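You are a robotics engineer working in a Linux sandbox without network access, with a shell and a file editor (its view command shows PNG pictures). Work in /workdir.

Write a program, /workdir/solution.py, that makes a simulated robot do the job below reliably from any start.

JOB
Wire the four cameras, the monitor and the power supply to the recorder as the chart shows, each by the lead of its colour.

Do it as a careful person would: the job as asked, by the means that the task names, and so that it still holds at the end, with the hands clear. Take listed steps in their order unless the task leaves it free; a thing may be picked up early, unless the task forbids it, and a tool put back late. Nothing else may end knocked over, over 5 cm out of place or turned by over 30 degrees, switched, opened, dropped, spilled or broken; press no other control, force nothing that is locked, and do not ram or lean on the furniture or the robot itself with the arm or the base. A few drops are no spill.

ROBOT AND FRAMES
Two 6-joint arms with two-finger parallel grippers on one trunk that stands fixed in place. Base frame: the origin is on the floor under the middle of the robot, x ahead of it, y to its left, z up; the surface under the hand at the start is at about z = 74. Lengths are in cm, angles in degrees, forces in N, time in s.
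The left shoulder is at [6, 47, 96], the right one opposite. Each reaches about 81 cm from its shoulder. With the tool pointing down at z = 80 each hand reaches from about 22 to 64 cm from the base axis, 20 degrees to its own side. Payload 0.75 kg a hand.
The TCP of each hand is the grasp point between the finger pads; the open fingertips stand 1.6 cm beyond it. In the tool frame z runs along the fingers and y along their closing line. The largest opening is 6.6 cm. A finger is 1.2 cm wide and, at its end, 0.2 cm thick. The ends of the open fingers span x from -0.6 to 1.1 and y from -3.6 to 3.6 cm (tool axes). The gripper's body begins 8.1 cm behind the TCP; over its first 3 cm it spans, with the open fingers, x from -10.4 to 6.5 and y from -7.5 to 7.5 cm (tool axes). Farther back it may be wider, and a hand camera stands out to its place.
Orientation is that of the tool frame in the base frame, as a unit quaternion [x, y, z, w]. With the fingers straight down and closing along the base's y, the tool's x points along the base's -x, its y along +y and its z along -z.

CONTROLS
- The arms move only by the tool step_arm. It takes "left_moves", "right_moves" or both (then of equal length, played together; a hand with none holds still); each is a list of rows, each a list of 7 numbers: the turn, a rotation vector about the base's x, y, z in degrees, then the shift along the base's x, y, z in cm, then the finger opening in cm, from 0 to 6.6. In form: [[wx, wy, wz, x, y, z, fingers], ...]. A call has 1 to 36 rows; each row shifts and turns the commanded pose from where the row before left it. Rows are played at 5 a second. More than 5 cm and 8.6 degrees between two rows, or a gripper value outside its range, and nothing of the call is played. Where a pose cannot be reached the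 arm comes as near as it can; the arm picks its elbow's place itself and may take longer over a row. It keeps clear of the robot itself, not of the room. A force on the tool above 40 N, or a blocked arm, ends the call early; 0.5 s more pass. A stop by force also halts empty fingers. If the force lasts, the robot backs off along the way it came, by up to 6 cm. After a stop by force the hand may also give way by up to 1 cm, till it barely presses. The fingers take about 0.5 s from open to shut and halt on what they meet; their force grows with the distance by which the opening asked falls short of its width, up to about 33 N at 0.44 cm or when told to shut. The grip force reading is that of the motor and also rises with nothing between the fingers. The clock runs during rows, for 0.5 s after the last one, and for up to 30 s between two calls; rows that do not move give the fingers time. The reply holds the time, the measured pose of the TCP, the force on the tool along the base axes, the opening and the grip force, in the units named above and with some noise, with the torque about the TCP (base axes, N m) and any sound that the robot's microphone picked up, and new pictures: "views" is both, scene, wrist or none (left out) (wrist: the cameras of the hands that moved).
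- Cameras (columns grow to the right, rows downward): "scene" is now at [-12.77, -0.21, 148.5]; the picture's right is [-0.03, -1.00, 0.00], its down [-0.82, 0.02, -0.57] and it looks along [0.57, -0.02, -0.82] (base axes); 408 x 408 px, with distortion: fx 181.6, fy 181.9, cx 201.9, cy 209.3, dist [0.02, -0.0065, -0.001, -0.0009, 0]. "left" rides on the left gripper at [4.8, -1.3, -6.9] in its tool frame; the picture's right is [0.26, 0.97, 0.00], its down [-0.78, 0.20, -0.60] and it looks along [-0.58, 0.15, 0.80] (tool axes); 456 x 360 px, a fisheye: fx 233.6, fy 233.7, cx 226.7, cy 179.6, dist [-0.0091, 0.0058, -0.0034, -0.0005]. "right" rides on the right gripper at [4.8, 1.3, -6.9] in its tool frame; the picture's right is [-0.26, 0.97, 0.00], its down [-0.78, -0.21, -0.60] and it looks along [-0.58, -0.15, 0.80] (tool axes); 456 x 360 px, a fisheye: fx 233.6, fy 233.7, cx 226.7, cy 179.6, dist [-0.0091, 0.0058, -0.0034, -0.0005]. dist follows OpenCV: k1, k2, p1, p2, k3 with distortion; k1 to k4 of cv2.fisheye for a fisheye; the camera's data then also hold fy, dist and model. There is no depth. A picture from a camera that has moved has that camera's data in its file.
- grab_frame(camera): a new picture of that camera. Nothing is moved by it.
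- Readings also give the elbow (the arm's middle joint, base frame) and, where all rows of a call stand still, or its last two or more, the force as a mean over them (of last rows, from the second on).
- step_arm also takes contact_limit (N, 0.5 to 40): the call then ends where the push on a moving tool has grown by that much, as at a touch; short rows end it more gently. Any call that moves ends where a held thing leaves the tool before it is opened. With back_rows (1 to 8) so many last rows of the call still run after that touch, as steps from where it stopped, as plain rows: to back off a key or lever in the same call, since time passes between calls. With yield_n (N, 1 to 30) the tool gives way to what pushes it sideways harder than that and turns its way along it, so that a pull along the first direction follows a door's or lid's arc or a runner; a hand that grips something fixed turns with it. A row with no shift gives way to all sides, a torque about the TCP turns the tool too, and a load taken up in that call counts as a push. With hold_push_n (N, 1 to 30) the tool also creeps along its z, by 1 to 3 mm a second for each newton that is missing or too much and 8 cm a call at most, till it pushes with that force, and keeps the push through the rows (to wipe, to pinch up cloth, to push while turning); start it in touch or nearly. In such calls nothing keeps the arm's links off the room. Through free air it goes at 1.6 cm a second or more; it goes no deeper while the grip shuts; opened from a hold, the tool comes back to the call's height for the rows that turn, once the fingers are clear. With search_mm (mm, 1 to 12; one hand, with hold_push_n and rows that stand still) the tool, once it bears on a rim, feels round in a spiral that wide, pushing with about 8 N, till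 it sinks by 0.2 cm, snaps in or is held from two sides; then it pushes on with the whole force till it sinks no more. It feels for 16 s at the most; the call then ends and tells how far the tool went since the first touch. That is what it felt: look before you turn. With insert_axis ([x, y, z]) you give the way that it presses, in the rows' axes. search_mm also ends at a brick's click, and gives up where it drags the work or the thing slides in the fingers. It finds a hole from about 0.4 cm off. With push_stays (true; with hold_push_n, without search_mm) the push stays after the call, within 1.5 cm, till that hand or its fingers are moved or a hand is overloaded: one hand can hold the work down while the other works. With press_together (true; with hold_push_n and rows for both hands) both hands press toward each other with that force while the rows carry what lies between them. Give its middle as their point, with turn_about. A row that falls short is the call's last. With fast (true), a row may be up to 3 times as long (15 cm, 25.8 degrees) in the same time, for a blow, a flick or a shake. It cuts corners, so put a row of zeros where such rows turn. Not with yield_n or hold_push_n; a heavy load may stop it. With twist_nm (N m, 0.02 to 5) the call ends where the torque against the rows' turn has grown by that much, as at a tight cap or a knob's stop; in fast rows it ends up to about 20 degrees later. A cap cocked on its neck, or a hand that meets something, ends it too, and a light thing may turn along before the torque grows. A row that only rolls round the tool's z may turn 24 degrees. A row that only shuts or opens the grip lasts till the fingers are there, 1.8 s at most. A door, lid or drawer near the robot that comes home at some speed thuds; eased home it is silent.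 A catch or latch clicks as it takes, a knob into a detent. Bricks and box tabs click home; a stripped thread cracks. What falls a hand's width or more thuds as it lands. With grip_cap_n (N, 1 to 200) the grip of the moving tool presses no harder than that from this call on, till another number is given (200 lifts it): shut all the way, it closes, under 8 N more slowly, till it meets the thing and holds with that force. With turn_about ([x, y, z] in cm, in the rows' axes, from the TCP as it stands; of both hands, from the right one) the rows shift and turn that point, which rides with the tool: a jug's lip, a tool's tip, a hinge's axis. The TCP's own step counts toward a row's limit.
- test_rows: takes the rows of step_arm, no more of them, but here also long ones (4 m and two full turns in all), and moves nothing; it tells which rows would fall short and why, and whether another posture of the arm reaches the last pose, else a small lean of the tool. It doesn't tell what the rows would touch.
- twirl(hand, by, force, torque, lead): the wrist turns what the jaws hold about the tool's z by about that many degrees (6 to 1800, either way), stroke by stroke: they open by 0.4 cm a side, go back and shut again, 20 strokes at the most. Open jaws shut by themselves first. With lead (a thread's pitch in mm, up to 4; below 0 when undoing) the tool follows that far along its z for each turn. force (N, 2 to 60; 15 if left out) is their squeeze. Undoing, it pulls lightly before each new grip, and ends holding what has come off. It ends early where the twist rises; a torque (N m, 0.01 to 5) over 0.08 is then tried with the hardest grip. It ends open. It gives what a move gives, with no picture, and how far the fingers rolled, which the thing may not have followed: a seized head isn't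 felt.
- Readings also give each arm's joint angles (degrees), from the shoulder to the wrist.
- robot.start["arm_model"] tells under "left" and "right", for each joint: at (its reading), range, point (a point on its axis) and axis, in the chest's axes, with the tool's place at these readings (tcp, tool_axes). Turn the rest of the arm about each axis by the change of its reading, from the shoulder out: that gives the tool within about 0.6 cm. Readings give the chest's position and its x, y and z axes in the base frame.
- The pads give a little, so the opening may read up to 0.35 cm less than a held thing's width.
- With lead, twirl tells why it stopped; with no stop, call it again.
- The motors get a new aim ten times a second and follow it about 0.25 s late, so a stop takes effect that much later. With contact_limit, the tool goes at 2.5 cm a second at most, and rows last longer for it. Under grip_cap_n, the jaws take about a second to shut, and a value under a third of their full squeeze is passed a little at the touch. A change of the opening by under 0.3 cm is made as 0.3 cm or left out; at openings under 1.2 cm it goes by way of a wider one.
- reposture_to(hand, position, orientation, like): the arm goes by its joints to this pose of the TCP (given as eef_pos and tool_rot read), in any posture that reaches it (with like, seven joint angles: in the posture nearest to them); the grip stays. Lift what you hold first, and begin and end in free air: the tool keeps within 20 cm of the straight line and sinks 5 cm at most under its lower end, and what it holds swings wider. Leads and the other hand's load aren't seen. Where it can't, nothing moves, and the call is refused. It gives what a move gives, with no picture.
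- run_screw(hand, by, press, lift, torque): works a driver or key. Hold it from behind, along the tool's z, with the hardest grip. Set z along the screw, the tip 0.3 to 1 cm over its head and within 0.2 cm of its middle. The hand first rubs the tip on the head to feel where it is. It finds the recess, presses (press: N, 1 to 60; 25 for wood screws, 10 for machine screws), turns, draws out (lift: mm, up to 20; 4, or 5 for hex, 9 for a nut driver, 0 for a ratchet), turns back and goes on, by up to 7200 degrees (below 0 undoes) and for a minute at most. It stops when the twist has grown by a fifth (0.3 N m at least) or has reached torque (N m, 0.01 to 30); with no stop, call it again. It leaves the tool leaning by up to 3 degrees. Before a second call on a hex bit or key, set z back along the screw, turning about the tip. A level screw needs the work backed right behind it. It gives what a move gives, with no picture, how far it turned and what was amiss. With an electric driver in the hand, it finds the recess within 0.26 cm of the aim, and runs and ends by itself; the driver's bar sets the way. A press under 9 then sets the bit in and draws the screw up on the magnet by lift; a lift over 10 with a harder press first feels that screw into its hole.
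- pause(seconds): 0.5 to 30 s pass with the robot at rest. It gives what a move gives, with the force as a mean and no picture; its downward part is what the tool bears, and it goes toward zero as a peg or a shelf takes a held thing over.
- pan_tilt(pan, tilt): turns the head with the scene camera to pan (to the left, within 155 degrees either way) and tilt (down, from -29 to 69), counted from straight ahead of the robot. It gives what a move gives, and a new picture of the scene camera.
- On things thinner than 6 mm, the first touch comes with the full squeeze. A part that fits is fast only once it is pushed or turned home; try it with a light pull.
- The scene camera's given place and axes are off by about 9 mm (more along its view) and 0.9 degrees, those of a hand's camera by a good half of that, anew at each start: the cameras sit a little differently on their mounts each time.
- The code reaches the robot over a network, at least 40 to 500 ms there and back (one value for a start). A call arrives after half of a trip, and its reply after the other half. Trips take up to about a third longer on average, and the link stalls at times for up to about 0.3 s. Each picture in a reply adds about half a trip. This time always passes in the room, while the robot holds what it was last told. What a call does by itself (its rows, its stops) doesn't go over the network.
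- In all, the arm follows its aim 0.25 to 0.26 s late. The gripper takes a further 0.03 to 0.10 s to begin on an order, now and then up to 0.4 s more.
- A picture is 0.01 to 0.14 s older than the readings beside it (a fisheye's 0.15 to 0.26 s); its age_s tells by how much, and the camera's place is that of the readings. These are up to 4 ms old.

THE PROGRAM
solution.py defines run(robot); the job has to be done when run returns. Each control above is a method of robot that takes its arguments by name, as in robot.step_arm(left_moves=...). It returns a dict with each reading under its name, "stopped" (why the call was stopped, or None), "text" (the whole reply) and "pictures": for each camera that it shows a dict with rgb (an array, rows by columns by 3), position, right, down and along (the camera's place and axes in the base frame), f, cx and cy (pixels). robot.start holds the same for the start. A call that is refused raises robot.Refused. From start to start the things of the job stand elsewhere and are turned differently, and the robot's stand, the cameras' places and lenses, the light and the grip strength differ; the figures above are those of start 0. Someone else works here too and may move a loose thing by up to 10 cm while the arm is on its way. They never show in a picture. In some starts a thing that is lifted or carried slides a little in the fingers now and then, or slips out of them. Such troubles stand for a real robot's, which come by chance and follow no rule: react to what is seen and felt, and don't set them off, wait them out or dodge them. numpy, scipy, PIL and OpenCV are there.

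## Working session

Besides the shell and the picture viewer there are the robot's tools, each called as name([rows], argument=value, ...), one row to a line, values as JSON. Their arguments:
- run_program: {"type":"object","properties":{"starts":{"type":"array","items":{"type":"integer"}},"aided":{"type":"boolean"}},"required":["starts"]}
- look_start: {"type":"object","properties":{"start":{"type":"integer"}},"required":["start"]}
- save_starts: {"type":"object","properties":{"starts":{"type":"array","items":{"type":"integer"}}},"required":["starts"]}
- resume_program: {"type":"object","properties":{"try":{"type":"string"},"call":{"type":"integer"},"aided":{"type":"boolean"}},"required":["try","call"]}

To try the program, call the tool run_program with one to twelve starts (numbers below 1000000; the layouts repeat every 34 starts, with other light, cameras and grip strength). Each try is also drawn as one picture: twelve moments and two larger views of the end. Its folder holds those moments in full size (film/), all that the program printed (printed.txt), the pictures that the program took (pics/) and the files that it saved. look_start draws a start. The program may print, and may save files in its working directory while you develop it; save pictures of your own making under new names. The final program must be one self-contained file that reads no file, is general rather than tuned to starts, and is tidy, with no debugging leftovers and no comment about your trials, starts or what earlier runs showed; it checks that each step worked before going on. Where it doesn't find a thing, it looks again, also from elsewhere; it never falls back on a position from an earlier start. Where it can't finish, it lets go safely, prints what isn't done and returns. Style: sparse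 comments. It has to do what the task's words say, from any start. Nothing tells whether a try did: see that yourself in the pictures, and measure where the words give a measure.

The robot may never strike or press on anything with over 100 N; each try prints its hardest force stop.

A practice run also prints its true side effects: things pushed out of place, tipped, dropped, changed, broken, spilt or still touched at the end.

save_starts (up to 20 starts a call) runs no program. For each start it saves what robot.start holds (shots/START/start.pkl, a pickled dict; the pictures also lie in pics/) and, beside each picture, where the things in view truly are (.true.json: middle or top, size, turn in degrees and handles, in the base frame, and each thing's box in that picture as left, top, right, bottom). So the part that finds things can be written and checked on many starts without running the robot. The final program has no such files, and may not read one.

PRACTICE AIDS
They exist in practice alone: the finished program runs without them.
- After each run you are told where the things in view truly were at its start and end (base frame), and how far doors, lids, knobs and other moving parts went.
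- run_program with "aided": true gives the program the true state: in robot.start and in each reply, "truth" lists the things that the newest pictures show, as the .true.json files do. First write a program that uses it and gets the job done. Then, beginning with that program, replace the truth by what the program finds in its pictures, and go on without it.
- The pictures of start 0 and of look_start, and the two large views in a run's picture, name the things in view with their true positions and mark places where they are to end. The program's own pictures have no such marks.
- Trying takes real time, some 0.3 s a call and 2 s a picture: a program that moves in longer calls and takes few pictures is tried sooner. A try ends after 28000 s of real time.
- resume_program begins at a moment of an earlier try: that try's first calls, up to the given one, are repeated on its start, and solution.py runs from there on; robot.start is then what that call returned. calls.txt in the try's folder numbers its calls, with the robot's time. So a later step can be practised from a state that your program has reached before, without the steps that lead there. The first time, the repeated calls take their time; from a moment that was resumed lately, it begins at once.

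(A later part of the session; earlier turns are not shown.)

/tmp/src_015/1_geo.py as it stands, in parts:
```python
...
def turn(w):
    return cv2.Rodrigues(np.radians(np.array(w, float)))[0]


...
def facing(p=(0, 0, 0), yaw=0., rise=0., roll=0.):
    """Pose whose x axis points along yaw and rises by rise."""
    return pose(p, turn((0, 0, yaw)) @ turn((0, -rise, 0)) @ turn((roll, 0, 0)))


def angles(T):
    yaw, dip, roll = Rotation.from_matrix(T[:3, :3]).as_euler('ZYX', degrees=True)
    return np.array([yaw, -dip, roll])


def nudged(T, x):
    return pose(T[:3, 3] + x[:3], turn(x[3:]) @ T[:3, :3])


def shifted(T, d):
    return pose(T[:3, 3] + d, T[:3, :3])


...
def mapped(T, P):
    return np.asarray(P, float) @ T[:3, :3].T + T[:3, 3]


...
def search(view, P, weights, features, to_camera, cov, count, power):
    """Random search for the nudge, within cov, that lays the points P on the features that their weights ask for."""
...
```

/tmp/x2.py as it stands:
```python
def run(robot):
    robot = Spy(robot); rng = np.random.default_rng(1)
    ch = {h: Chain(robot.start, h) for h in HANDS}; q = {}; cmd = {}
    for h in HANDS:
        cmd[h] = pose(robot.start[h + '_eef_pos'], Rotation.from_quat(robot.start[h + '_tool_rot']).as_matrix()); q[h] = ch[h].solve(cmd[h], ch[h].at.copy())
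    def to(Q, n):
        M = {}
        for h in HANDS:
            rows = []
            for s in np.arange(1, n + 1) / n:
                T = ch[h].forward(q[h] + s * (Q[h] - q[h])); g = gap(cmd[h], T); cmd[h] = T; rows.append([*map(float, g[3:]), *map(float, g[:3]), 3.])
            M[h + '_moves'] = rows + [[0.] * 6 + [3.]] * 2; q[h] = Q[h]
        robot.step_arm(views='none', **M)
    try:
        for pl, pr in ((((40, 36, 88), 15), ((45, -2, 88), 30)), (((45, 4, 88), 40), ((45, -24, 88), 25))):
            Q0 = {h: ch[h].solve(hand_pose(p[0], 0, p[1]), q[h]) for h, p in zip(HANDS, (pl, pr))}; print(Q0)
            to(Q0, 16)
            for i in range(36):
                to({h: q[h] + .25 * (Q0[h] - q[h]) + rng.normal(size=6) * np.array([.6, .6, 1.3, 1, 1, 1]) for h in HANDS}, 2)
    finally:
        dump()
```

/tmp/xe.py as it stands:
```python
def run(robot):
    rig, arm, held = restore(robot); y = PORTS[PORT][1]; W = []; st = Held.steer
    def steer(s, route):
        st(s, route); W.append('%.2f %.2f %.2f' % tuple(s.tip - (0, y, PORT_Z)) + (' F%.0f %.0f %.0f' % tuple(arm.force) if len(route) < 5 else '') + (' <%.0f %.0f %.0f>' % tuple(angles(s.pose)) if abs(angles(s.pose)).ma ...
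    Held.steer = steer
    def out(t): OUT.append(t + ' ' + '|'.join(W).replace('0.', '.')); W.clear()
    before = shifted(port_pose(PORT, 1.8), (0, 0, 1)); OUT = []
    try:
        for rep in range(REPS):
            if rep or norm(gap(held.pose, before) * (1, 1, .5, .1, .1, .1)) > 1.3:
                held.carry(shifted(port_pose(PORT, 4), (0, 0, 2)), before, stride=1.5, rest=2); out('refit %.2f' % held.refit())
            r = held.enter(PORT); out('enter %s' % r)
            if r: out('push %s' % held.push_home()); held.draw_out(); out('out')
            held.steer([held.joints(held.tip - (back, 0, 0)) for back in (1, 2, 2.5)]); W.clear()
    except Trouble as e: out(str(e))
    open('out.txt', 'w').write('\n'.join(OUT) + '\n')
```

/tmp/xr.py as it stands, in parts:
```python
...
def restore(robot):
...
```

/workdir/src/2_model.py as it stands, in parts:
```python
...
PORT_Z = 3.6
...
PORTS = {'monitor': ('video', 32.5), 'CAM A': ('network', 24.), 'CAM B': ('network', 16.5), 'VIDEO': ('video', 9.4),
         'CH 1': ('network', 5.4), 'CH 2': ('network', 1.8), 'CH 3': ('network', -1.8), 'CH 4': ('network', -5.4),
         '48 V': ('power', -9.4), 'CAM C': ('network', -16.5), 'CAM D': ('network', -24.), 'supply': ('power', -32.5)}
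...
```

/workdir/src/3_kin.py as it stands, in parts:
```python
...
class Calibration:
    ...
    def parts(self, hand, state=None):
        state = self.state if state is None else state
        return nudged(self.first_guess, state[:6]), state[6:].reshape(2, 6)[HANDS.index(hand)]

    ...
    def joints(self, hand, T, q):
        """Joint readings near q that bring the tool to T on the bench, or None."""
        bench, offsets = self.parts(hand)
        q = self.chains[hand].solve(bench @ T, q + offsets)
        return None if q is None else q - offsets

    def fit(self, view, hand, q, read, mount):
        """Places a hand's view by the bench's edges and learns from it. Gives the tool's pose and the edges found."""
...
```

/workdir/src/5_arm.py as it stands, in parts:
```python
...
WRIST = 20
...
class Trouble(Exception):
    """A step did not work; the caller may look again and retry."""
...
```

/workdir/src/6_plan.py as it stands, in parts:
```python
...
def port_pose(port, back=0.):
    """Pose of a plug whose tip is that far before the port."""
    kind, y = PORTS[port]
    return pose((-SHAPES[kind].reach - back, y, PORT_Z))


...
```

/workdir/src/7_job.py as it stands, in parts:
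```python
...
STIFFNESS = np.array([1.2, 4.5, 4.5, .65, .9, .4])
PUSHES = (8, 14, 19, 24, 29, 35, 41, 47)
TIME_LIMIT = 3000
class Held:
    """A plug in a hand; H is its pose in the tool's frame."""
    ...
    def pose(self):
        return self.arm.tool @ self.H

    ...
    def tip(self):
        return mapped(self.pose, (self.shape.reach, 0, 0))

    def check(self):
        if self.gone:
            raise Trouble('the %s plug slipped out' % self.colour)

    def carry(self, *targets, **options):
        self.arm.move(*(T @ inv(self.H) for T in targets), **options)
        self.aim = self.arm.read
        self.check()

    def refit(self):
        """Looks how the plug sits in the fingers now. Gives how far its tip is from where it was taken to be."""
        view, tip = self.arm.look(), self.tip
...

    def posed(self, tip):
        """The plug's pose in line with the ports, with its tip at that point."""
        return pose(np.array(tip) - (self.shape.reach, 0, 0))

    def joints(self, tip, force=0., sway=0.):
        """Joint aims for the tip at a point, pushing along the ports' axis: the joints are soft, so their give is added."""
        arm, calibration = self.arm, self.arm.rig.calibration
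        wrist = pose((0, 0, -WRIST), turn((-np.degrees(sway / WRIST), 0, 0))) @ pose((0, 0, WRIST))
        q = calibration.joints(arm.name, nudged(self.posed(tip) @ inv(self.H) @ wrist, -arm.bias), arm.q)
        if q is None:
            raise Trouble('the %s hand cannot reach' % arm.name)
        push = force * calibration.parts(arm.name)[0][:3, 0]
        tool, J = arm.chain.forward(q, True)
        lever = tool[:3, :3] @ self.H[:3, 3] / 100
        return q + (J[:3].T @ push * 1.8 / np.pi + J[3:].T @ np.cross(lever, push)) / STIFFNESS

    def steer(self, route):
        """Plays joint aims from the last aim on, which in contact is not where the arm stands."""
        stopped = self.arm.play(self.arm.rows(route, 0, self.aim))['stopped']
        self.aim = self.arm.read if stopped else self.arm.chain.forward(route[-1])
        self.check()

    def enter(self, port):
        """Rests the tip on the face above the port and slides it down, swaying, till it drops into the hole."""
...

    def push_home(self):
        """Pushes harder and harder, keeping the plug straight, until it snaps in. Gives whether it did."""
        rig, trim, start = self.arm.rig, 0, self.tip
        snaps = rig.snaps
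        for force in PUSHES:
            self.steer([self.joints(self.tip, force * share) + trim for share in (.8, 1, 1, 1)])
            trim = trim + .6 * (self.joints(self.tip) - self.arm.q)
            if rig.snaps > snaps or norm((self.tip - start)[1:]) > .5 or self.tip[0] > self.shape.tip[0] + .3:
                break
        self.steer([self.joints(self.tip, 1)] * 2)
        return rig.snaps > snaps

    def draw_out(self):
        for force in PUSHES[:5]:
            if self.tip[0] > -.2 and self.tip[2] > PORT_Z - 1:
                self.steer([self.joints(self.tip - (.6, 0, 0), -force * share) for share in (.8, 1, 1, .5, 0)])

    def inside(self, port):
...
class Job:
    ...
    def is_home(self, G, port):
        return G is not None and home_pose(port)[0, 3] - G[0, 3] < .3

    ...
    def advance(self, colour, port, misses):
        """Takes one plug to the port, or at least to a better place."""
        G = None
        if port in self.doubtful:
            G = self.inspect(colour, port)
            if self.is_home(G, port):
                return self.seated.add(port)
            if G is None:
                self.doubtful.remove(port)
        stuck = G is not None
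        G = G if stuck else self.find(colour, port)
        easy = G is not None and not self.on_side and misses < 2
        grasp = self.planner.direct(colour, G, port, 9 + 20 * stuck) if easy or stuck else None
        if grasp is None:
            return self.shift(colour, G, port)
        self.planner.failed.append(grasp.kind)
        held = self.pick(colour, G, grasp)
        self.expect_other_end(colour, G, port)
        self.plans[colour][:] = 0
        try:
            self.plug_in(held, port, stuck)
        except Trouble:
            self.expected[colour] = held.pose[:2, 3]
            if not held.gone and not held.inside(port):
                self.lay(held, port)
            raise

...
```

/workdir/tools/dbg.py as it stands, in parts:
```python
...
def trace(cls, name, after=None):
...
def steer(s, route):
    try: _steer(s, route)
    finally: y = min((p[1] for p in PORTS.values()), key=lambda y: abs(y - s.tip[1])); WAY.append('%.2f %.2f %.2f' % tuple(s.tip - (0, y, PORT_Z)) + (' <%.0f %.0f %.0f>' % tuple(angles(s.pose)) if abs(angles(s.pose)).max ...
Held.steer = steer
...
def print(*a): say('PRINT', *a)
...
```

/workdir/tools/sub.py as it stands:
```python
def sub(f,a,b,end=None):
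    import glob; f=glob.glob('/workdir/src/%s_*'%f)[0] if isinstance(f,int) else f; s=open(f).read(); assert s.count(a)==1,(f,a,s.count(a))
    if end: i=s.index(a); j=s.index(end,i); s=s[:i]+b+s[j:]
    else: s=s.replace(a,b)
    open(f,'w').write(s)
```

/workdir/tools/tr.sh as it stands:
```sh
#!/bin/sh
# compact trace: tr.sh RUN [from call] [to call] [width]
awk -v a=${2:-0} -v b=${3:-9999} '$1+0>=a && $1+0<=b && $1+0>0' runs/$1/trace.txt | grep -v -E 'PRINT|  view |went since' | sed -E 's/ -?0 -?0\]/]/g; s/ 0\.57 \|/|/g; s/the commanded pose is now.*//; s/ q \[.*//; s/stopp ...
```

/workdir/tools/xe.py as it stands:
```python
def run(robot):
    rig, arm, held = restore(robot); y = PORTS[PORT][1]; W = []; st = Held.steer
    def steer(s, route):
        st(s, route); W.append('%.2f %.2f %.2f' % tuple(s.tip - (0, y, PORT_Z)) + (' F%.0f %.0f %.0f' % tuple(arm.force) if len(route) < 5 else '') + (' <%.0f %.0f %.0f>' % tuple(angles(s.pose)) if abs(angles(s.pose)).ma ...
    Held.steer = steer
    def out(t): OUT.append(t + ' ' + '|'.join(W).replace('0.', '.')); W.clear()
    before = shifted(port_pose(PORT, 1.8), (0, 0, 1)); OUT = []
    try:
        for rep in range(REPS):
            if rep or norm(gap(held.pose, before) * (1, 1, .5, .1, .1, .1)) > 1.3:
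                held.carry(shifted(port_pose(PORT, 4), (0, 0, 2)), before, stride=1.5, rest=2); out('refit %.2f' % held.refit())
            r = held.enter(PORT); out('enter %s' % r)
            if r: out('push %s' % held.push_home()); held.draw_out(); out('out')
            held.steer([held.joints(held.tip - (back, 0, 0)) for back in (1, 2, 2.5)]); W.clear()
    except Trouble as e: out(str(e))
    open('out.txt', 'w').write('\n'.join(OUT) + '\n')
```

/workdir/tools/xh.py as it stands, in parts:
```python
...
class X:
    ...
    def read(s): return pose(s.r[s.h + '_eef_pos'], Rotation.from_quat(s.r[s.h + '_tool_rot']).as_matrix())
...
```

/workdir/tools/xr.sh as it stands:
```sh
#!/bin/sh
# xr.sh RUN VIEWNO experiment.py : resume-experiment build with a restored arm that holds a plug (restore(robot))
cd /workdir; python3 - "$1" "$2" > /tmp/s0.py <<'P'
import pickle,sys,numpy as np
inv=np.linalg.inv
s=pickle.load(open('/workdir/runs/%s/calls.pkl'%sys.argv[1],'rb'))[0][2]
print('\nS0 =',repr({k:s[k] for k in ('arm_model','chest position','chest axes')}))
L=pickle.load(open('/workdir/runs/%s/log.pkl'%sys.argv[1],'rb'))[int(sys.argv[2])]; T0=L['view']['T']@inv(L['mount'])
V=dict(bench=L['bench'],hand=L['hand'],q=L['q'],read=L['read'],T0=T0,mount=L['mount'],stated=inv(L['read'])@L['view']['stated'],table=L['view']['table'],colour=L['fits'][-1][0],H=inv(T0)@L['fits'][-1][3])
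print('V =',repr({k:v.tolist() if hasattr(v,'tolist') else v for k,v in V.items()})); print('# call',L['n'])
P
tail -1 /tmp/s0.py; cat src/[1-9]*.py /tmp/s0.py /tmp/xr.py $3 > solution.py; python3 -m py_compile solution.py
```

```bash
cd /workdir && cat > tools/pushes.py <<'E'
# pushes.py RUNDIRS : one line per push_home
import sys,re
for d in sys.argv[1:]:
    port=grasp=fit=rel=None
    for l in open(d+'/trace.txt'):
        m=re.search(r'== advance (\w+) (.*) \d',l)
        if m: port=m.group(2)
        m=re.search(r'pick .*<(\w+) p(\d+) l(-?\d+)',l)
        if m: grasp=m.groups()
        m=re.search(r'fit v\d+ \w+ \[.*\| (\S+) (\S+) (\S+)\].*shows \S+ (?:true \[.*\] (\S+) (\S+))?',l)
        if m: fit=m.groups()
        m=re.search(r'fit_for .* tip \[(.*)\] rel \[(.*)\]',l)
        if m: rel=m.groups()
        m=re.search(r'push_home \(\) -> (\w+) (.*)',l)
        if m:
            w=[x.split() for x in m.group(2).split('|')][:-1]
            err='' if fit[3] is None else 'dyaw %2d drise %2d'%(int(fit[3])-int(fit[0]),int(fit[4])-int(fit[1]))
            print(d[-7:],l.split()[0],'%-7s'%port,grasp[0][0],'rel',rel[1].split()[1],'tipz',rel[0].split()[2],m.group(1)[0],len(w),'y',w[0][1],w[-1][1],'z',w[0][2],w[-1][2],err)
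E
python3 tools/pushes.py runs/033_start*
```

```text
_start0 47 CAM D   r rel 21. tipz -0.27 T 3 y -0.04 0.08 z 0.14 0.04 dyaw  0 drise  2
_start0 86 CH 3    r rel 36. tipz -0.15 T 3 y 0.07 0.19 z 0.12 0.08 dyaw  1 drise  1
_start0 107 supply  r rel 13. tipz -0.07 T 2 y -0.01 0.01 z 0.07 0.06 dyaw  1 drise  2
_start0 163 48 V    r rel 18. tipz -0.31 T 4 y 0.13 0.29 z 0.16 0.17 dyaw  0 drise  3
_start0 182 CAM C   r rel 17. tipz -0.35 T 2 y 0.06 0.14 z 0.32 0.28 
_start0 236 CH 4    r rel 21. tipz -0.2 T 3 y 0.04 0.21 z 0.14 0.08 
_start0 258 CAM A   l rel 22. tipz -0.41 T 3 y 0.01 -0.02 z 0.14 0.10 dyaw -1 drise  2
_start0 283 CH 2    r rel 34. tipz -0.17 T 3 y 0.08 0.25 z 0.00 0.01 dyaw  0 drise  1
_start0 305 monitor l rel 21. tipz -0.39 T 2 y -0.07 -0.09 z 0.05 0.09 dyaw  1 drise  2
_start0 330 VIDEO   l rel 36. tipz -0. T 2 y -0.04 -0.04 z 0.00 0.01 dyaw -1 drise  1
_start0 351 CAM B   l rel 30. tipz -0.37 T 3 y 0.05 0.01 z 0.19 0.18 dyaw  0 drise  2
_start0 376 CH 1    r rel 30. tipz -0.22 T 3 y 0.04 -0.01 z 0.15 0.14! dyaw  0 drise  0
start13 31 CAM C   r rel 21. tipz -0.39 T 3 y 0.01 0.06 z 0.23 0.15 dyaw 85 drise  2
start13 50 CH 4    l rel 28. tipz -0.35 T 3 y -0.02 -0.01 z 0.16 0.12! dyaw  0 drise  1
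start13 73 supply  r rel 20. tipz -0.33 T 5 y 0.18 0.23 z 0.22 0.28! dyaw  0 drise  5
start13 154 48 V    r rel 19. tipz -0.08 T 3 y 0.06 0.11 z -0.17 -0.23 dyaw  0 drise  0
start13 173 CAM D   r rel 19. tipz -0.37 T 2 y 0.04 0.04 z 0.16 0.15 dyaw  0 drise  2
start13 191 CH 3    l rel 29. tipz -0.34 T 2 y 0.01 -0.08 z 0.01 0.03 dyaw  0 drise  1
start13 228 monitor l rel 13. tipz -0.25 T 3 y -0.09 -0.11 z 0.11 0.15! dyaw  0 drise  1
start13 253 VIDEO   l rel 15. tipz -0.07 T 5 y -0.10 -0.06 z -0.12 -0.14! dyaw  0 drise  4
start13 284 CAM A   l rel 20. tipz -0.11 T 3 y 0.03 -0.01 z 0.12 0.05 dyaw  0 drise  1
start13 307 CH 2    l rel 21. tipz -0.39 T 3 y -0.00 -0.16 z 0.22 0.18 dyaw -1 drise  2
start13 342 CAM B   l rel 19. tipz -0.6 T 2 y 0.01 -0.05 z 0.08 0.07 dyaw  0 drise  1
start13 366 CH 1    l rel 28. tipz -0.29 T 4 y -0.00 -0.18 z 0.19 0.14 dyaw  0 drise  1
start31 50 CAM D   r rel 30. tipz -0.46 T 3 y -0.02 0.07 z 0.05 -0.03 dyaw  0 drise  1
start31 70 CH 3    l rel 21. tipz -0.36 T 4 y 0.15 0.03 z 0.31 0.20! dyaw  0 drise  1
start31 133 supply  r rel 31. tipz -0.49 T 3 y 0.12 0.14 z 0.12 0.15 dyaw  0 drise  3
start31 215 48 V    l rel 19. tipz -0.25 T 2 y -0.05 0.01 z 0.01 0.02 dyaw  3 drise -1
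start31 307 CAM C   r rel 31. tipz -0.04 T 3 y -0.02 0.06 z 0.22 0.14 dyaw 69 drise -1
start31 364 CH 4    l rel 20. tipz -0.2 T 3 y 0.11 0.12 z 0.23 0.17 dyaw -1 drise  1
start31 384 CAM A   l rel 12. tipz -0.41 T 2 y 0.04 0.05 z 0.20 0.18 dyaw -1 drise  1
start31 404 CH 2    l rel 18. tipz -0.41 T 3 y 0.11 0.12 z 0.27 0.21 dyaw  0 drise  1
_start4 34 supply  r rel 11. tipz -0.56 T 3 y 0.14 0.17 z -0.01 -0.03 dyaw -1 drise  3
_start4 56 48 V    r rel 25. tipz -0.46 T 3 y -0.00 0.02 z -0.13 -0.18 dyaw  1 drise  3
_start4 76 CAM C   r rel 22. tipz -0.37 T 2 y -0.00 0.02 z 0.12 0.10 
_start4 101 CH 4    r rel 36. tipz -0.15 T 4 y -0.01 0.02 z 0.03 -0.05 
_start4 187 CAM D   r rel 13. tipz -0.47 T 3 y 0.01 0.06 z 0.20 0.17 dyaw 180 drise  1
_start4 208 CH 3    r rel 28. tipz -0.33 T 3 y 0.04 0.08 z 0.13 0.07 dyaw -179 drise  1
_start4 267 CAM A   l rel 29. tipz -0.34 T 3 y 0.02 -0.05 z 0.19 0.15 dyaw  0 drise  0
_start4 291 CH 2    r rel 34. tipz -0.16 T 4 y -0.05 -0.03 z 0.08 0.05! dyaw  0 drise  0
_start4 378 monitor l rel 21. tipz -0.37 T 4 y -0.07 -0.08 z 0.12 0.09 dyaw -1 drise  1
_start4 516 CAM B   l rel 19. tipz -0.3 T 3 y -0.02 -0.08 z 0.25 0.22! dyaw  0 drise  2
_start4 535 CH 1    r rel 34. tipz -0.2 T 2 y -0.10 -0.04 z 0.14 0.07 dyaw  0 drise  0
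_start4 569 monitor l rel 34. tipz -0.2 F 6 y -0.03 -0.04 z 0.04 0.24! dyaw  0 drise  2
_start4 583 monitor l rel 26. tipz -0.39 T 3 y -0.01 -0.05 z 0.16 0.16 dyaw -1 drise  2
_start4 605 VIDEO   l rel 22. tipz -0.15 T 3 y 0.01 -0.06 z 0.31 0.31 dyaw  0 drise  1
_start6 35 CAM D   r rel 27. tipz -0.35 T 4 y 0.11 0.08 z 0.27 0.26 dyaw  1 drise  2
_start6 75 CH 3    r rel 30. tipz -0.33 T 3 y 0.02 -0.02 z 0.22 0.24 dyaw  0 drise  1
_start6 175 CAM C   r rel 16. tipz -0.56 T 3 y 0.05 0.04 z 0.32 0.32 
_start6 212 CH 4    r rel 29. tipz -0.35 T 4 y 0.03 0.09 z 0.27 0.24! 
_start6 241 supply  r rel 12. tipz -0.4 T 2 y 0.08 0.08 z 0.05 0.04 dyaw  0 drise  0
_start6 259 48 V    r rel 13. tipz -0.39 T 2 y 0.08 0.04 z 0.35 0.33 dyaw  0 drise -3
_start6 281 CAM A   l rel 22. tipz -0.38 T 3 y -0.02 -0.04 z 0.22 0.15 dyaw  0 drise  2
_start6 344 CH 2    r rel 28. tipz -0.48 T 3 y -0.01 -0.02 z -0.03 0.09 dyaw  0 drise  1
_start6 381 monitor l rel 11. tipz -0.1 T 3 y -0.05 -0.06 z -0.06 -0.04! dyaw  3 drise -2
_start6 402 VIDEO   l rel 20. tipz -0.09 T 2 y 0.01 0.00 z 0.12 0.12 dyaw  1 drise  0
_start6 435 CAM B   l rel 21. tipz -0.55 T 3 y 0.04 -0.01 z 0.20 0.15 dyaw  0 drise  1
_start6 502 CH 1    r rel 40. tipz -0.27 T 6 y -0.10 0.03 z 0.00 0.11! dyaw  1 drise -1
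_start7 45 supply  r rel 12. tipz -0.59 T 2 y 0.12 0.11 z 0.23 0.22 dyaw  0 drise  1
_start7 63 48 V    r rel 23. tipz -0.62 T 2 y 0.03 -0.02 z 0.15 0.16 dyaw  1 drise  4
_start7 85 CAM A   l rel 21. tipz -0.35 T 3 y 0.05 0.07 z 0.16 0.12 dyaw  0 drise  1
_start7 124 CH 2    l rel 33. tipz -0.36 F 8 y 0.15 0.03 z 0.14 0.18! dyaw -1 drise  1
_start7 142 CH 2    l rel 36. tipz -0.31 F 8 y 0.11 0.02 z 0.16 0.15! dyaw  0 drise  0
_start7 159 CH 2    l rel 38. tipz -0.25 F 8 y 0.16 0.07 z 0.16 0.14! dyaw  0 drise  0
_start7 176 CH 2    l rel 38. tipz -0.25 T 3 y 0.01 -0.07 z 0.17 0.18! dyaw -1 drise  1
_start7 198 CAM C   r rel 21. tipz -0.31 T 3 y -0.04 -0.04 z 0.12 0.08 dyaw  0 drise  2
_start7 234 CH 4    r rel 29. tipz -0.28 T 3 y -0.02 0.00 z 0.15 0.15! 
_start7 254 CAM D   r rel 21. tipz -0.29 T 2 y -0.07 -0.10 z 0.11 0.11 dyaw  1 drise  1
_start7 296 CH 3    r rel 31. tipz -0.25 F 8 y 0.02 0.00 z 0.44 0.56! dyaw  1 drise  0
_start7 304 CH 3    r rel 32. tipz -0.31 T 3 y -0.10 -0.12 z 0.12 0.07 dyaw  0 drise  1
_start7 330 monitor l rel 14. tipz -0.53 T 3 y 0.02 0.06 z 0.15 0.14 dyaw -2 drise  4
_start7 354 VIDEO   l rel 12. tipz -0.6 T 5 y 0.11 0.02 z 0.14 0.46! dyaw  1 drise  7
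_start7 390 CAM B   l rel 24. tipz -0.4 T 4 y 0.05 0.08 z 0.08 0.06 dyaw  0 drise  1
_start7 442 CH 1    r rel 36. tipz -0.54 F 8 y -0.05 -0.02 z -0.21 0.12 dyaw  2 drise  0
_start7 459 CH 1    r rel 36. tipz -0.55 F 8 y -0.07 -0.02 z -0.09 0.04! dyaw  2 drise  0
_start7 479 CH 1    r rel 35. tipz -0.54 F 8 y -0.12 -0.05 z 0.13 0.17! dyaw  2 drise  1
```

```bash
cd /workdir && cat /tmp/xr.py; cp /tmp/xr.py tools/xr.py; cat > /tmp/x1.py <<'E'
PORT='CH 2'
def run(robot):
    rig, arm, held = restore(robot); y = PORTS[PORT][1]; OUT = []
    def truth():
        r = robot.grab_frame(camera=arm.name); B = inv(rig.calibration.parts('left')[0])
        c = [t for t in r.get('truth', []) if held.colour in t['name'] and 'plug' in t['name']]
        t = min(c, key=lambda t: norm(mapped(B, t['centre']) - held.pose[:3, 3])); return 'true %s %s %s' % (t['centre'], t['yaw'], t['tilt'])
    def st(tag, tr=False): OUT.append('%s %.2f %.2f %.2f <%.1f %.1f %.1f> F%s M%s snaps %d %s' % (tag, *(held.tip - (0, y, PORT_Z)), *angles(held.pose), arm.force, rig.last[arm.name + '_torque'], rig.snaps, truth() if tr else ''))
    note = rig.note
    def note2(r): rig.last = r; return note(r)
    rig.note = note2
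    before = shifted(port_pose(PORT, 1.8), (0, 0, 1))
    def turned(w, force):
        posed = Held.posed
        held.posed = lambda tip: pose(tip, turn(w)) @ pose((-held.shape.reach, 0, 0))
        q = held.joints(held.tip, force); del held.posed; return q
    try:
        for rep, order in enumerate(('zyx', 'yxz', 'xzy')):
            if rep: held.carry(shifted(port_pose(PORT, 4), (0, 0, 2)), before, stride=1.5, rest=2); OUT.append('refit %.2f' % held.refit())
            r = held.enter(PORT); st('enter %s' % r, True); s0 = rig.snaps; trim = 0
            if r:
                for force in (8, 14, 17):
                    held.steer([held.joints(held.tip, force * share) + trim for share in (.8, 1, 1, 1)])
                    trim = trim + .6 * (held.joints(held.tip) - arm.q); st('push %d' % force, force > 10)
                    if rig.snaps > s0: break
                for axis in order:
                    if rig.snaps > s0: break
                    for sign in (1, -1):
                        w = np.eye(3)['xyz'.index(axis)] * sign * 4
                        held.steer([turned(w, 17) + trim] * 3); st('wig %s %d' % (axis, sign), True)
                        if rig.snaps > s0: break
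                held.steer([held.joints(held.tip, 1)] * 2); st('relax', True); held.draw_out()
            held.steer([held.joints(held.tip - (back, 0, 0)) for back in (1, 2, 2.5)])
    except Trouble as e: OUT.append(str(e))
    open('out.txt', 'w').write('\n'.join(OUT) + '\n')
E
tools/xr.sh 033_start7 27 /tmp/x1.py
```

```text
import pickle
np.set_printoptions(precision=2, suppress=True, linewidth=190)
def restore(robot):
    rig = Rig.__new__(Rig); rig.robot, rig.time, rig.snaps = robot, 0, 0
    c = rig.calibration = Calibration(S0, np.array(V['bench'])); h = V['hand']; ch = c.chains[h]
    q, read, T0 = np.array(V['q']), np.array(V['read']), np.array(V['T0'])
    off = ch.solve(c.first_guess @ T0 @ inv(inv(ch.forward(q)) @ read), q) - q
    c.state[6:] = np.r_[off, off]; c.cov = c.cov * .01
    rig.arms = [Arm(rig, n) for n in HANDS]; arm = rig.arms[HANDS.index(h)]
    arm.mount, arm.stated_mount, arm.table, arm.grip = np.array(V['mount']), np.array(V['stated']), np.array(V['table']), 0
    held = Held(arm, V['colour'], arm.tool @ np.array(V['H'])); held.H = np.array(V['H'])
    return rig, arm, held
# call 112
```

resume_program(try="033_start7", call=112, aided=true)

```text
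start 7: the program ran to its end; ended at 268 s after 59 calls; force stops 1, the hardest at 40 N; side effects: kit lead red b is still touched; picture: runs/034_start7/film.png
truly, at the start (base frame, cm): green network lead middle [20.3, 1.4, 74.3]; green network plug middle [20.8, 23.7, 74.6], turned -1.0 degrees; green network plug middle [19.8, -20.8, 74.6], turned 179.0 degrees; white video lead middle [25.7, 8.5, 74.3]; white video plug middle [25.7, 30.5, 74.6], turned 0.0 degrees; white video plug middle [25.5, -13.6, 74.6], turned 180.0 degrees; red network lead middle [39.4, 9.9, 74.3]; red network plug middle [35.7, 31.9, 74.6], turned 10.0 degrees; red network plug middle [43.1, -12.0, 74.6], turned -170.0 degrees; blue network lead middle [29.3, 1.1, 74.3]; blue network plug middle [28.1, 23.3, 74.6], turned 3.0 degrees; blue network plug middle [30.5, -21.1, 74.6], turned -177.0 degrees; black power lead middle [39.2, -9.2, 74.4]; black power plug middle [32.8, 11.8, 74.7], turned 24.0 degrees; black power plug middle [43.7, -30.8, 74.6], turned -169.0 degrees; yellow network lead middle [36.8, 0.7, 74.3]
truly, at the end (base frame, cm): green network lead middle [20.3, 1.4, 74.3]; green network plug middle [19.8, -20.8, 74.6], turned 179.0 degrees; white video lead middle [23.9, 8.6, 74.3]; white video plug middle [25.7, 30.5, 74.6], turned -6.0 degrees; white video plug middle [25.4, -13.3, 74.6], turned -170.0 degrees; red network lead middle [31.1, 11.9, 75.4]; red network plug middle [43.7, 22.4, 77.8], turned -89.0 degrees; red network plug middle [39.5, 0.3, 75.7], turned -90.0 degrees; blue network lead middle [29.3, 1.1, 74.3]; blue network plug middle [28.1, 23.3, 74.6], turned 3.0 degrees; blue network plug middle [30.5, -21.1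, 74.6], turned -177.0 degrees; black power lead middle [33.2, -22.9, 75.8]; black power plug middle [43.5, -11.0, 77.7], turned -88.0 degrees; black power plug middle [43.6, -34.0, 77.8], turned -90.0 degrees; yellow network lead middle [34.8, 0.1, 74.3]; yellow network plug middle [35.8, 22.3, 74.6], turned -6.0 degrees
```

```bash
cd /workdir && cat runs/034_start7/out.txt
```

```text
enter True 0.32 0.11 0.16 <-1.1 0.2 -0.2> F[-6.3  8.9  0.4] M[-0.07, -0.04, -0.23] snaps 0 true [42.9, 0.4, 77.9] -93.0 87
push 8 0.52 0.15 0.12 <-0.6 0.2 0.2> F[-14.9  14.8   1.4] M[-0.21, 0.15, -0.2] snaps 0 
push 14 0.70 0.18 0.12 <-0.0 0.4 0.3> F[-21.8  12.1   2.7] M[-0.03, 0.0, -0.09] snaps 0 true [43.2, 0.3, 77.9] -91.0 87
push 17 0.84 0.17 0.08 <0.1 0.4 0.3> F[-27.5  16.3   1.9] M[0.07, 0.02, 0.05] snaps 0 true [43.4, 0.3, 77.9] -91.0 87
wig z 1 1.11 0.21 0.05 <3.2 0.4 0.3> F[-26.   14.9   1.4] M[0.04, 0.22, 0.05] snaps 1 true [43.6, 0.2, 77.9] -88.0 88
relax 1.11 0.07 0.07 <0.4 0.2 -0.2> F[  2.3 -10.1   3.5] M[0.3, -0.06, 0.37] snaps 1 true [43.7, 0.3, 77.9] -90.0 88
refit 0.14
enter True 0.24 0.18 0.10 <-1.7 0.5 0.2> F[-2.4  3.3 -3.1] M[0.03, -0.03, -0.21] snaps 1 true [42.8, 0.4, 78.0] -93.0 85
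push 8 0.59 0.12 0.09 <-0.7 0.5 -0.0> F[-14.9  12.5   2.1] M[0.23, 0.21, 0.13] snaps 1 
push 14 0.67 0.13 0.04 <0.2 0.1 0.3> F[-28.6  21.9   5.9] M[-0.18, 0.08, 0.02] snaps 1 true [43.1, 0.3, 78.0] -90.0 85
push 17 0.70 0.15 0.03 <0.2 0.1 0.3> F[-29.3  13.1   6.5] M[0.52, 0.09, 0.38] snaps 1 true [43.1, 0.3, 78.0] -90.0 85
wig y 1 0.73 -0.01 -0.08 <-0.3 -2.8 0.5> F[ 5.6 -9.6  0.2] M[0.04, 0.09, 0.14] snaps 1 true [43.2, 0.3, 78.0] -90.0 86
wig y -1 1.22 0.14 -0.12 <-0.4 3.9 0.1> F[-11.8 -14.4   1.4] M[0.28, 0.69, 0.42] snaps 2 true [43.6, 0.3, 77.7] -90.0 93
relax 1.20 0.02 -0.10 <-0.9 -0.1 -0.2> F[-8.3 13.1 -0.2] M[-0.22, -0.14, -0.27] snaps 2 true [43.6, 0.3, 77.8] -91.0 89
refit 0.11
enter True 0.40 0.08 0.09 <-1.2 0.3 -0.2> F[-5.   7.3 -0.6] M[0.0, 0.2, -0.04] snaps 2 true [42.9, 0.4, 77.9] -92.0 88
push 8 0.72 0.09 0.06 <-0.2 0.4 0.3> F[-17.3  16.9   3.9] M[-0.18, 0.03, -0.1] snaps 2 
push 14 1.04 0.14 0.03 <-0.5 0.5 0.2> F[-22.2  12.8   4.3] M[0.3, 0.34, 0.33] snaps 2 true [43.5, 0.3, 77.9] -91.0 88
push 17 1.27 0.14 -0.01 <-0.2 0.2 0.3> F[-30.4  19.    5.2] M[0.03, 0.0, 0.0] snaps 3 true [43.7, 0.3, 77.9] -90.0 88
relax 1.25 -0.01 0.03 <0.2 0.2 -0.0> F[-3.  -1.8  6.8] M[0.43, -0.26, 0.3] snaps 3 true [43.7, 0.3, 77.9] -90.0 88
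```

```bash
cd /workdir
python3 - <<'E'
exec(open('tools/sub.py').read())
sub(7, "PUSHES = (8, 14, 19, 24, 29, 35, 41, 47)", """# force, and the yaw and rise by which the plug is rocked
PUSHES = ((8, 0, 0), (14, 0, 0), (19, 0, 0), (22, 0, 3), (24, -3, 0), (26, 3, 0), (28, 0, -3), (32, 0, 4), (36, -3, 1), (40, 3, 1))""")
sub(7, "    def posed(self, tip):", """    def joints(self, tip, force=0., sway=0., rock=(0, 0)):
        \"\"\"Joint aims for the tip at a point, pushing along the ports' axis: the joints are soft, so their give is added.\"\"\"
        arm, calibration = self.arm, self.arm.rig.calibration
        plug = facing(tip, *rock) @ pose((-self.shape.reach, 0, 0))
        wrist = pose((0, 0, -WRIST), turn((-np.degrees(sway / WRIST), 0, 0))) @ pose((0, 0, WRIST))
        q = calibration.joints(arm.name, nudged(plug @ inv(self.H) @ wrist, -arm.bias), arm.q)
""", "        if q is None:\n            raise Trouble('the %s hand cannot reach' % arm.name)\n        push")
sub(7, "        self.check()\n\n    def enter", "        self.check()\n        return not stopped\n\n    def enter")
sub(7, "    def push_home(self):", """    def push_home(self):
        \"\"\"Pushes harder and harder, rocking the plug a little, until it snaps in. Gives whether it did.\"\"\"
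        # The hole's lead-in has pivoted the plug between the fingers by as much as the hand is off in height.
        self.H = self.H @ facing(rise=np.clip(np.degrees((PORT_Z - self.tip[2]) / self.shape.reach), -4, 4))
        rig, trim, start = self.arm.rig, 0, self.tip
        snaps = rig.snaps
        for force, *rock in PUSHES:
            if self.steer([self.joints(self.tip, force * share, 0, rock) + trim for share in (.8, 1, 1, 1)]):
                trim = trim + .6 * (self.joints(self.tip, 0, 0, rock) - self.arm.q)
            if rig.snaps > snaps or norm((self.tip - start)[1:]) > .6 or self.tip[0] > self.shape.tip[0] + .4:
                break
        self.steer([self.joints(self.tip, 1)] * 2)
        return rig.snaps > snaps

    def draw_out(self):
        for force in (8, 14, 19, 24, 29):
""", "            if self.tip[0] > -.2 and")
sub(7, "            if self.is_home(G, port):\n                return self.seated.add(port)\n", "")
E
sed -n 48,125p src/7_job.py; cat tools/sub.py
```

```text
        if shows < 4 or seen.filled < .3:
            raise Trouble('the %s plug does not show clearly in the fingers' % self.colour)
        self.H = inv(self.arm.tool) @ seen.T
        return norm(self.tip - tip)

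    def fit_for(self, port, seated):
        """Whether it is held well enough to be pushed home."""
        x, _, z = mapped(inv(self.H), (.4, 0, 1.53))
        T = home_pose(port) @ inv(self.H)
        return -1.2 < x < .8 and z < .05 and clearance(T, self.width + 1, seated) > .05 and self.arm.strain(T) < 4.5

    def joints(self, tip, force=0., sway=0., rock=(0, 0)):
        """Joint aims for the tip at a point, pushing along the ports' axis: the joints are soft, so their give is added."""
        arm, calibration = self.arm, self.arm.rig.calibration
        plug = facing(tip, *rock) @ pose((-self.shape.reach, 0, 0))
        wrist = pose((0, 0, -WRIST), turn((-np.degrees(sway / WRIST), 0, 0))) @ pose((0, 0, WRIST))
        q = calibration.joints(arm.name, nudged(plug @ inv(self.H) @ wrist, -arm.bias), arm.q)
        if q is None:
            raise Trouble('the %s hand cannot reach' % arm.name)
        push = force * calibration.parts(arm.name)[0][:3, 0]
        tool, J = arm.chain.forward(q, True)
        lever = tool[:3, :3] @ self.H[:3, 3] / 100
        return q + (J[:3].T @ push * 1.8 / np.pi + J[3:].T @ np.cross(lever, push)) / STIFFNESS

    def steer(self, route):
        """Plays joint aims from the last aim on, which in contact is not where the arm stands."""
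        stopped = self.arm.play(self.arm.rows(route, 0, self.aim))['stopped']
        self.aim = self.arm.read if stopped else self.arm.chain.forward(route[-1])
        self.check()
        return not stopped

    def enter(self, port):
        """Rests the tip on the face above the port and slides it down, swaying, till it drops into the hole."""
        y = PORTS[port][1]
        spot = np.array([0, y, PORT_Z + .6])
        self.steer([self.joints(spot - (back, 0, 0), force) for back, force in ((1, 0), (.6, 0), (.3, 0), (0, 1), (0, 3), (0, 3), (0, 3))])
        # Swaying frees the joints' friction, and the tip then creeps away from the shoulder.
        face, spot = min(self.tip[0], .1), spot + (spot - self.tip) * (0, 1, 1) + (.1, .4 * self.arm.side, -.15)
        middle, drop = 0, .15
        for _ in range(9):
            if self.tip[0] > face + .2 or self.tip[2] < PORT_Z - .45:
                break
            self.steer([self.joints(spot - (0, 0, drop * i / 9), 3, middle + .6 * np.sin(i * np.pi / 3)) for i in range(1, 10)])
            miss = self.tip[1] - y - .1
            spot, middle = spot - (0, 0, drop), np.clip(middle - .8 * miss, -.8, .8)
            drop = .18 if abs(miss) < .4 and self.tip[0] < face + .1 else .05
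        return self.tip[0] > face + .15

    def push_home(self):
        """Pushes harder and harder, rocking the plug a little, until it snaps in. Gives whether it did."""
        # The hole's lead-in has pivoted the plug between the fingers by as much as the hand is off in height.
        self.H = self.H @ facing(rise=np.clip(np.degrees((PORT_Z - self.tip[2]) / self.shape.reach), -4, 4))
        rig, trim, start = self.arm.rig, 0, self.tip
        snaps = rig.snaps
        for force, *rock in PUSHES:
            if self.steer([self.joints(self.tip, force * share, 0, rock) + trim for share in (.8, 1, 1, 1)]):
                trim = trim + .6 * (self.joints(self.tip, 0, 0, rock) - self.arm.q)
            if rig.snaps > snaps or norm((self.tip - start)[1:]) > .6 or self.tip[0] > self.shape.tip[0] + .4:
                break
        self.steer([self.joints(self.tip, 1)] * 2)
        return rig.snaps > snaps

    def draw_out(self):
        for force in (8, 14, 19, 24, 29):
            if self.tip[0] > -.2 and self.tip[2] > PORT_Z - 1:
                self.steer([self.joints(self.tip - (.6, 0, 0), -force * share) for share in (.8, 1, 1, .5, 0)])

    def inside(self, port):
        return self.tip[0] > .1 and norm(self.tip[1:] - (PORTS[port][1], PORT_Z)) < .7


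class Job:
    def __init__(self, rig, wiring):
        self.rig, self.wiring, self.planner = rig, wiring, Planner(rig.arms, wiring)
        self.seated, self.plans = self.planner.seated, self.planner.plans
        self.active, self.view, self.on_side = None, None, False
        self.doubtful, self.expected, self.order = set(), {}, list(wiring)

def sub(f,a,b,end=None):
    import glob; f=glob.glob('/workdir/src/%s_*'%f)[0] if isinstance(f,int) else f; s=open(f).read(); assert s.count(a)==1,(f,a,s.count(a))
    if end: i=s.index(a); j=s.index(end,i); s=s[:i]+b+s[j:]
    else: s=s.replace(a,b)
    open(f,'w').write(s)
```

```bash
cd /workdir && sed -i 's/        st(s, route); W.append/        r = st(s, route); W.append/; s/if abs(angles(s.pose)).max() > 1.5 else '"''"'))$/if abs(angles(s.pose)).max() > 1.5 else '"''"')); return r/' /tmp/xe.py && cp /tmp/xe.py tools/xe.py && sed -n 3,4p /tmp/xe.py && python3 - <<'E'
exec(open('/workdir/tools/sub.py').read())
sub('/workdir/tools/dbg.py', "    try: _steer(s, route)\n", "    try: return _steer(s, route)\n")
E
(cat /tmp/xe.py; echo "PORT='CH 1'; REPS=4") > /tmp/x2.py; tools/xr.sh 033_start7 81 /tmp/x2.py
```

```text
    def steer(s, route):
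        r = st(s, route); W.append('%.2f %.2f %.2f' % tuple(s.tip - (0, y, PORT_Z)) + (' F%.0f %.0f %.0f' % tuple(arm.force) if len(route) < 5 else '') + (' <%.0f %.0f %.0f>' % tuple(angles(s.pose)) if abs(angles(s.pose)).max() > 1.5 else '')); return r
# call 420
```

resume_program(try="033_start7", call=420)

```text
start 7: the program ran to its end; ended at 735 s after 2 calls; force stops 5, the hardest at 56 N; side effects: none; picture: runs/035_start7/film.png
truly, at the start (base frame, cm): green network lead middle [20.3, 1.4, 74.3]; green network plug middle [20.8, 23.7, 74.6], turned -1.0 degrees; green network plug middle [19.8, -20.8, 74.6], turned 179.0 degrees; white video lead middle [25.7, 8.5, 74.3]; white video plug middle [25.7, 30.5, 74.6], turned 0.0 degrees; white video plug middle [25.5, -13.6, 74.6], turned 180.0 degrees; red network lead middle [39.4, 9.9, 74.3]; red network plug middle [35.7, 31.9, 74.6], turned 10.0 degrees; red network plug middle [43.1, -12.0, 74.6], turned -170.0 degrees; blue network lead middle [29.3, 1.1, 74.3]; blue network plug middle [28.1, 23.3, 74.6], turned 3.0 degrees; blue network plug middle [30.5, -21.1, 74.6], turned -177.0 degrees; black power lead middle [39.2, -9.2, 74.4]; black power plug middle [32.8, 11.8, 74.7], turned 24.0 degrees; black power plug middle [43.7, -30.8, 74.6], turned -169.0 degrees; yellow network lead middle [36.8, 0.7, 74.3]
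truly, at the end (base frame, cm): green network lead middle [26.0, 1.7, 75.3]; green network plug middle [42.5, 13.6, 75.2], turned -70.0 degrees; white video lead middle [31.9, 21.0, 75.4]; white video plug middle [43.6, 31.0, 77.8], turned -90.0 degrees; white video plug middle [40.4, 6.8, 76.5], turned -114.0 degrees; red network lead middle [39.0, 5.6, 76.8]; red network plug middle [43.7, 22.4, 77.8], turned -88.0 degrees; red network plug middle [43.6, 0.2, 77.7], turned -89.0 degrees; blue network lead middle [29.8, -15.8, 75.3]; blue network plug middle [34.5, 1.0, 74.6], turned -53.0 degrees; blue network plug middle [43.7, -25.5, 77.8], turned -89.0 degrees; black power lead middle [33.0, -22.9, 76.4]; black power plug middle [43.5, -11.0, 77.7], turned -89.0 degrees; black power plug middle [43.6, -34.0, 77.8], turned -90.0 degrees; yellow network lead middle [32.2, -11.6, 75.8]; yellow network plug middle [43.7, -6.8, 77.7], turned -92.0 degrees
```

```bash
cd /workdir; (cat /tmp/xe.py; echo "PORT='CH 2'; REPS=5") > /tmp/x2.py; tools/xr.sh 033_start7 27 /tmp/x2.py; tools/tr.sh 033_start31 404 640 150 | grep -v -E 'survey|was blocked' | head -120
```

```text
# call 112
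404 904 push_home () -> True 0.51 0.11 0.27 | 0.74 0.12 0.24 | 1.20 0.12 0.21 | 1.19 0.03 0.23
406 908 plug_in (held 1.30 CH 2 False) -> None
406 908 == advance white monitor 0
425 940 find (white monitor) -> None
425 940 !! shift (white None monitor) the white lead is not in sight
425 940 == advance white monitor 1
445 975 find (white monitor) -> None
445 975 !! shift (white None monitor) the white lead is not in sight
445 975 == advance white monitor 2
465 1010 find (white monitor) -> None
465 1010 !! shift (white None monitor) the white lead is not in sight
465 1010 == advance white monitor 3
485 1044 find (white monitor) -> None
485 1044 !! shift (white None monitor) the white lead is not in sight
485 1044 == advance white monitor 0
505 1080 find (white monitor) -> None
505 1080 !! shift (white None monitor) the white lead is not in sight
505 1080 == advance white monitor 1
525 1114 find (white monitor) -> None
525 1114 !! shift (white None monitor) the white lead is not in sight
525 1114 == advance white monitor 2
545 1149 find (white monitor) -> None
545 1149 !! shift (white None monitor) the white lead is not in sight
545 1149 == advance white monitor 3
565 1184 find (white monitor) -> None
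565 1184 !! shift (white None monitor) the white lead is not in sight
565 1184 == advance white VIDEO 0
585 1219 find (white VIDEO) -> None
585 1219 !! shift (white None VIDEO) the white lead is not in sight
585 1219 == advance white VIDEO 1
605 1254 find (white VIDEO) -> None
605 1254 !! shift (white None VIDEO) the white lead is not in sight
607 1257 fit v189 black [-1.41 -32.51 3.61 | 0 1 0] 0.63 (m 0.79 f 0.80 s 0.32 sur 1) true [ -1.8 -33.1 3.6] 1 2
607 1257 inspect (black supply) -> [-1.41 -32.51 3.61 | 0 1 0]
607 1257 fit v189 blue [-1.45 -23.91 3.62 | 0 1 -1] 0.95 (m 0.94 f 1.00 s 0.02 sh 0.87 sur 2) true [ -1.4 -24.6 3.7] -1 1
607 1257 inspect (blue CAM D) -> [-1.45 -23.91 3.62 | 0 1 -1]
609 1260 fit v190 yellow [-1.30 -16.46 3.61 | 1 2 1] 0.92 (m 0.85 f 1.00 s 0.00 sur 1) true [-1.1 -6. 3.7] -2 -1
609 1260 inspect (yellow CAM C) -> [-1.30 -16.46 3.61 | 1 2 1]
609 1260 fit v190 black [-1.47 -9.36 3.62 | 0] 0.70 (m 0.76 f 0.76 s 0.12 sh 0.35 sur 1) true [ -1.4 -10. 3.7] 0 1
612 1270 fit v191 black [-1.43 -9.39 3.61 | -0 1 -1] 0.69 (m 0.87 f 0.61 s 0.09 sur 1) true [ -1.4 -10. 3.7] 0 1
612 1270 inspect (black 48 V) -> [-1.43 -9.39 3.61 | -0 1 -1]
612 1270 fit v191 yellow [-1.42 -5.38 3.67 | -2 -0 -1] 0.84 (m 0.70 f 1.00 s 0.00 sur 2) true [-1.1 -6. 3.7] -2 -1
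612 1270 inspect (yellow CH 4) -> [-1.42 -5.38 3.67 | -2 -0 -1]
612 1270 fit v191 blue [-1.34 -1.80 3.60 | 0] 0.50 (m 0.00 f 1.00 s 0.00 sh 0.10 sur 0) true [-1. -2.4 3.7] 0 1
614 1273 fit v192 blue [-1.42 -1.72 3.58 | 1 1 0] 0.83 (m 0.70 f 1.00 s 0.03 sur 2) true [-1. -2.4 3.7] 0 1
614 1273 inspect (blue CH 3) -> [-1.42 -1.72 3.58 | 1 1 0]
614 1273 fit v192 red [-1.40 1.89 3.68 | -3] 0.87 (m 0.77 f 1.00 s 0.00 sur 4) true [-1. 1.3 3.7] -2 -1
614 1273 inspect (red CH 2) -> [-1.40 1.89 3.68 | -3]
616 1277 fit v193 red [-1.35 24.00 3.58 | 1 0 1] 0.93 (m 0.87 f 1.00 s 0.00 sur 0) true [-0.6 23.4 3.7] 1 0
616 1277 inspect (red CAM A) -> [-1.35 24.00 3.58 | 1 0 1]
616 1277 fit v193 red [-1.35 24.00 3.58 | 1 0 1] 0.93 (m 0.87 f 1.00 s 0.00 sur 0) true [-0.6 23.4 3.7] 1 0
616 1277 inspect (red CAM A) -> [-1.35 24.00 3.58 | 1 0 1]
618 1281 fit v194 red [-1.32 1.92 3.61 | -1 -1 1] 0.88 (m 0.79 f 1.00 s 0.00 sur 3) true [-1. 1.3 3.7] -2 -1
618 1281 inspect (red CH 2) -> [-1.32 1.92 3.61 | -1 -1 1]
618 1281 fit v194 blue [-1.43 -1.75 3.59 | -1 1 0] 0.83 (m 0.71 f 1.00 s 0.04 sh 0.69 sur 1) true [-1. -2.4 3.7] 0 1
618 1281 inspect (blue CH 3) -> [-1.43 -1.75 3.59 | -1 1 0]
618 1281 fit v194 yellow [-1.32 -5.38 3.60 | 0] 0.97 (m 0.95 f 1.00 s 0.00 sh 0.31 sur 0) true [-1.1 -6. 3.7] -2 -1
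620 1284 fit v195 yellow [-1.43 -5.30 3.67 | -2 0 -1] 0.84 (m 0.72 f 1.00 s 0.00 sur 4) true [-1.1 -6. 3.7] -2 -1
620 1284 inspect (yellow CH 4) -> [-1.43 -5.30 3.67 | -2 0 -1]
620 1284 fit v195 black [-1.42 -9.45 3.60 | -1 1 -0] 0.45 (m 0.70 f 0.74 s 0.52 sh 0.62 sur 1) true [ -1.4 -10. 3.7] 0 1
620 1284 inspect (black 48 V) -> [-1.42 -9.45 3.60 | -1 1 -0]
620 1284 fit v195 yellow [-1.36 -16.46 3.57 | 1 1 -2] 0.98 (m 0.97 f 1.00 s 0.00 sh 0.64 sur 2) true [-1.1 -6. 3.7] -2 -1
620 1284 inspect (yellow CAM C) -> [-1.36 -16.46 3.57 | 1 1 -2]
623 1293 fit v196 blue [-1.45 -23.99 3.61 | 0 1 1] 0.90 (m 0.83 f 1.00 s 0.02 sur 1) true [ -1.4 -24.6 3.7] -1 1
623 1293 inspect (blue CAM D) -> [-1.45 -23.99 3.61 | 0 1 1]
623 1293 fit v196 black [-1.45 -32.56 3.65 | 1 -1 -0] 0.46 (m 0.60 f 0.98 s 0.65 sh 0.11 sur 1) true [ -1.8 -33.1 3.6] 1 2
625 1296 fit v197 black [-1.53 -32.51 3.56 | 0 1 -1] 0.63 (m 0.86 f 0.84 s 0.41 sur 2) true [ -1.8 -33.1 3.6] 1 2
625 1296 inspect (black supply) -> [-1.53 -32.51 3.56 | 0 1 -1]
625 1296 fit v197 black [-1.53 -32.51 3.56 | 0 1 -1] 0.63 (m 0.86 f 0.84 s 0.41 sur 2) true [ -1.8 -33.1 3.6] 1 2
625 1296 inspect (black supply) -> [-1.53 -32.51 3.56 | 0 1 -1]
625 1296 fit v197 blue [-1.59 -23.95 3.58 | 1 1 -0] 0.93 (m 0.88 f 1.00 s 0.00 sh 0.42 sur 2) true [ -1.4 -24.6 3.7] -1 1
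625 1296 inspect (blue CAM D) -> [-1.59 -23.95 3.58 | 1 1 -0]
627 1300 fit v198 yellow [-1.32 -16.44 3.60 | 0 1 1] 0.94 (m 0.89 f 1.00 s 0.00 sur 1) true [-1.1 -6. 3.7] -2 -1
627 1300 inspect (yellow CAM C) -> [-1.32 -16.44 3.60 | 0 1 1]
627 1300 fit v198 black [-1.46 -9.34 3.63 | 0 0 -1] 0.66 (m 0.88 f 0.56 s 0.11 sh 0.65 sur 2) true [ -1.4 -10. 3.7] 0 1
627 1300 inspect (black 48 V) -> [-1.46 -9.34 3.63 | 0 0 -1]
627 1300 fit v198 yellow [-1.45 -5.30 3.70 | -2] 0.86 (m 0.75 f 1.00 s 0.00 sur 4) true [-1.1 -6. 3.7] -2 -1
627 1300 inspect (yellow CH 4) -> [-1.45 -5.30 3.70 | -2]
630 1309 fit v199 blue [-1.44 -1.71 3.60 | -0 1 -0] 0.81 (m 0.70 f 1.00 s 0.05 sur 2) true [-1. -2.4 3.7] 0 1
630 1309 inspect (blue CH 3) -> [-1.44 -1.71 3.60 | -0 1 -0]
630 1309 fit v199 red [-1.39 1.92 3.67 | -2 -1 -1] 0.85 (m 0.75 f 1.00 s 0.00 sur 5) true [-1. 1.3 3.7] -2 -1
630 1309 inspect (red CH 2) -> [-1.39 1.92 3.67 | -2 -1 -1]
632 1314 fit v200 red [-1.33 24.00 3.59 | 1 1 1] 0.93 (m 0.87 f 1.00 s 0.00 sur 1) true [-0.6 23.4 3.7] 1 0
632 1314 inspect (red CAM A) -> [-1.33 24.00 3.59 | 1 1 1]
```

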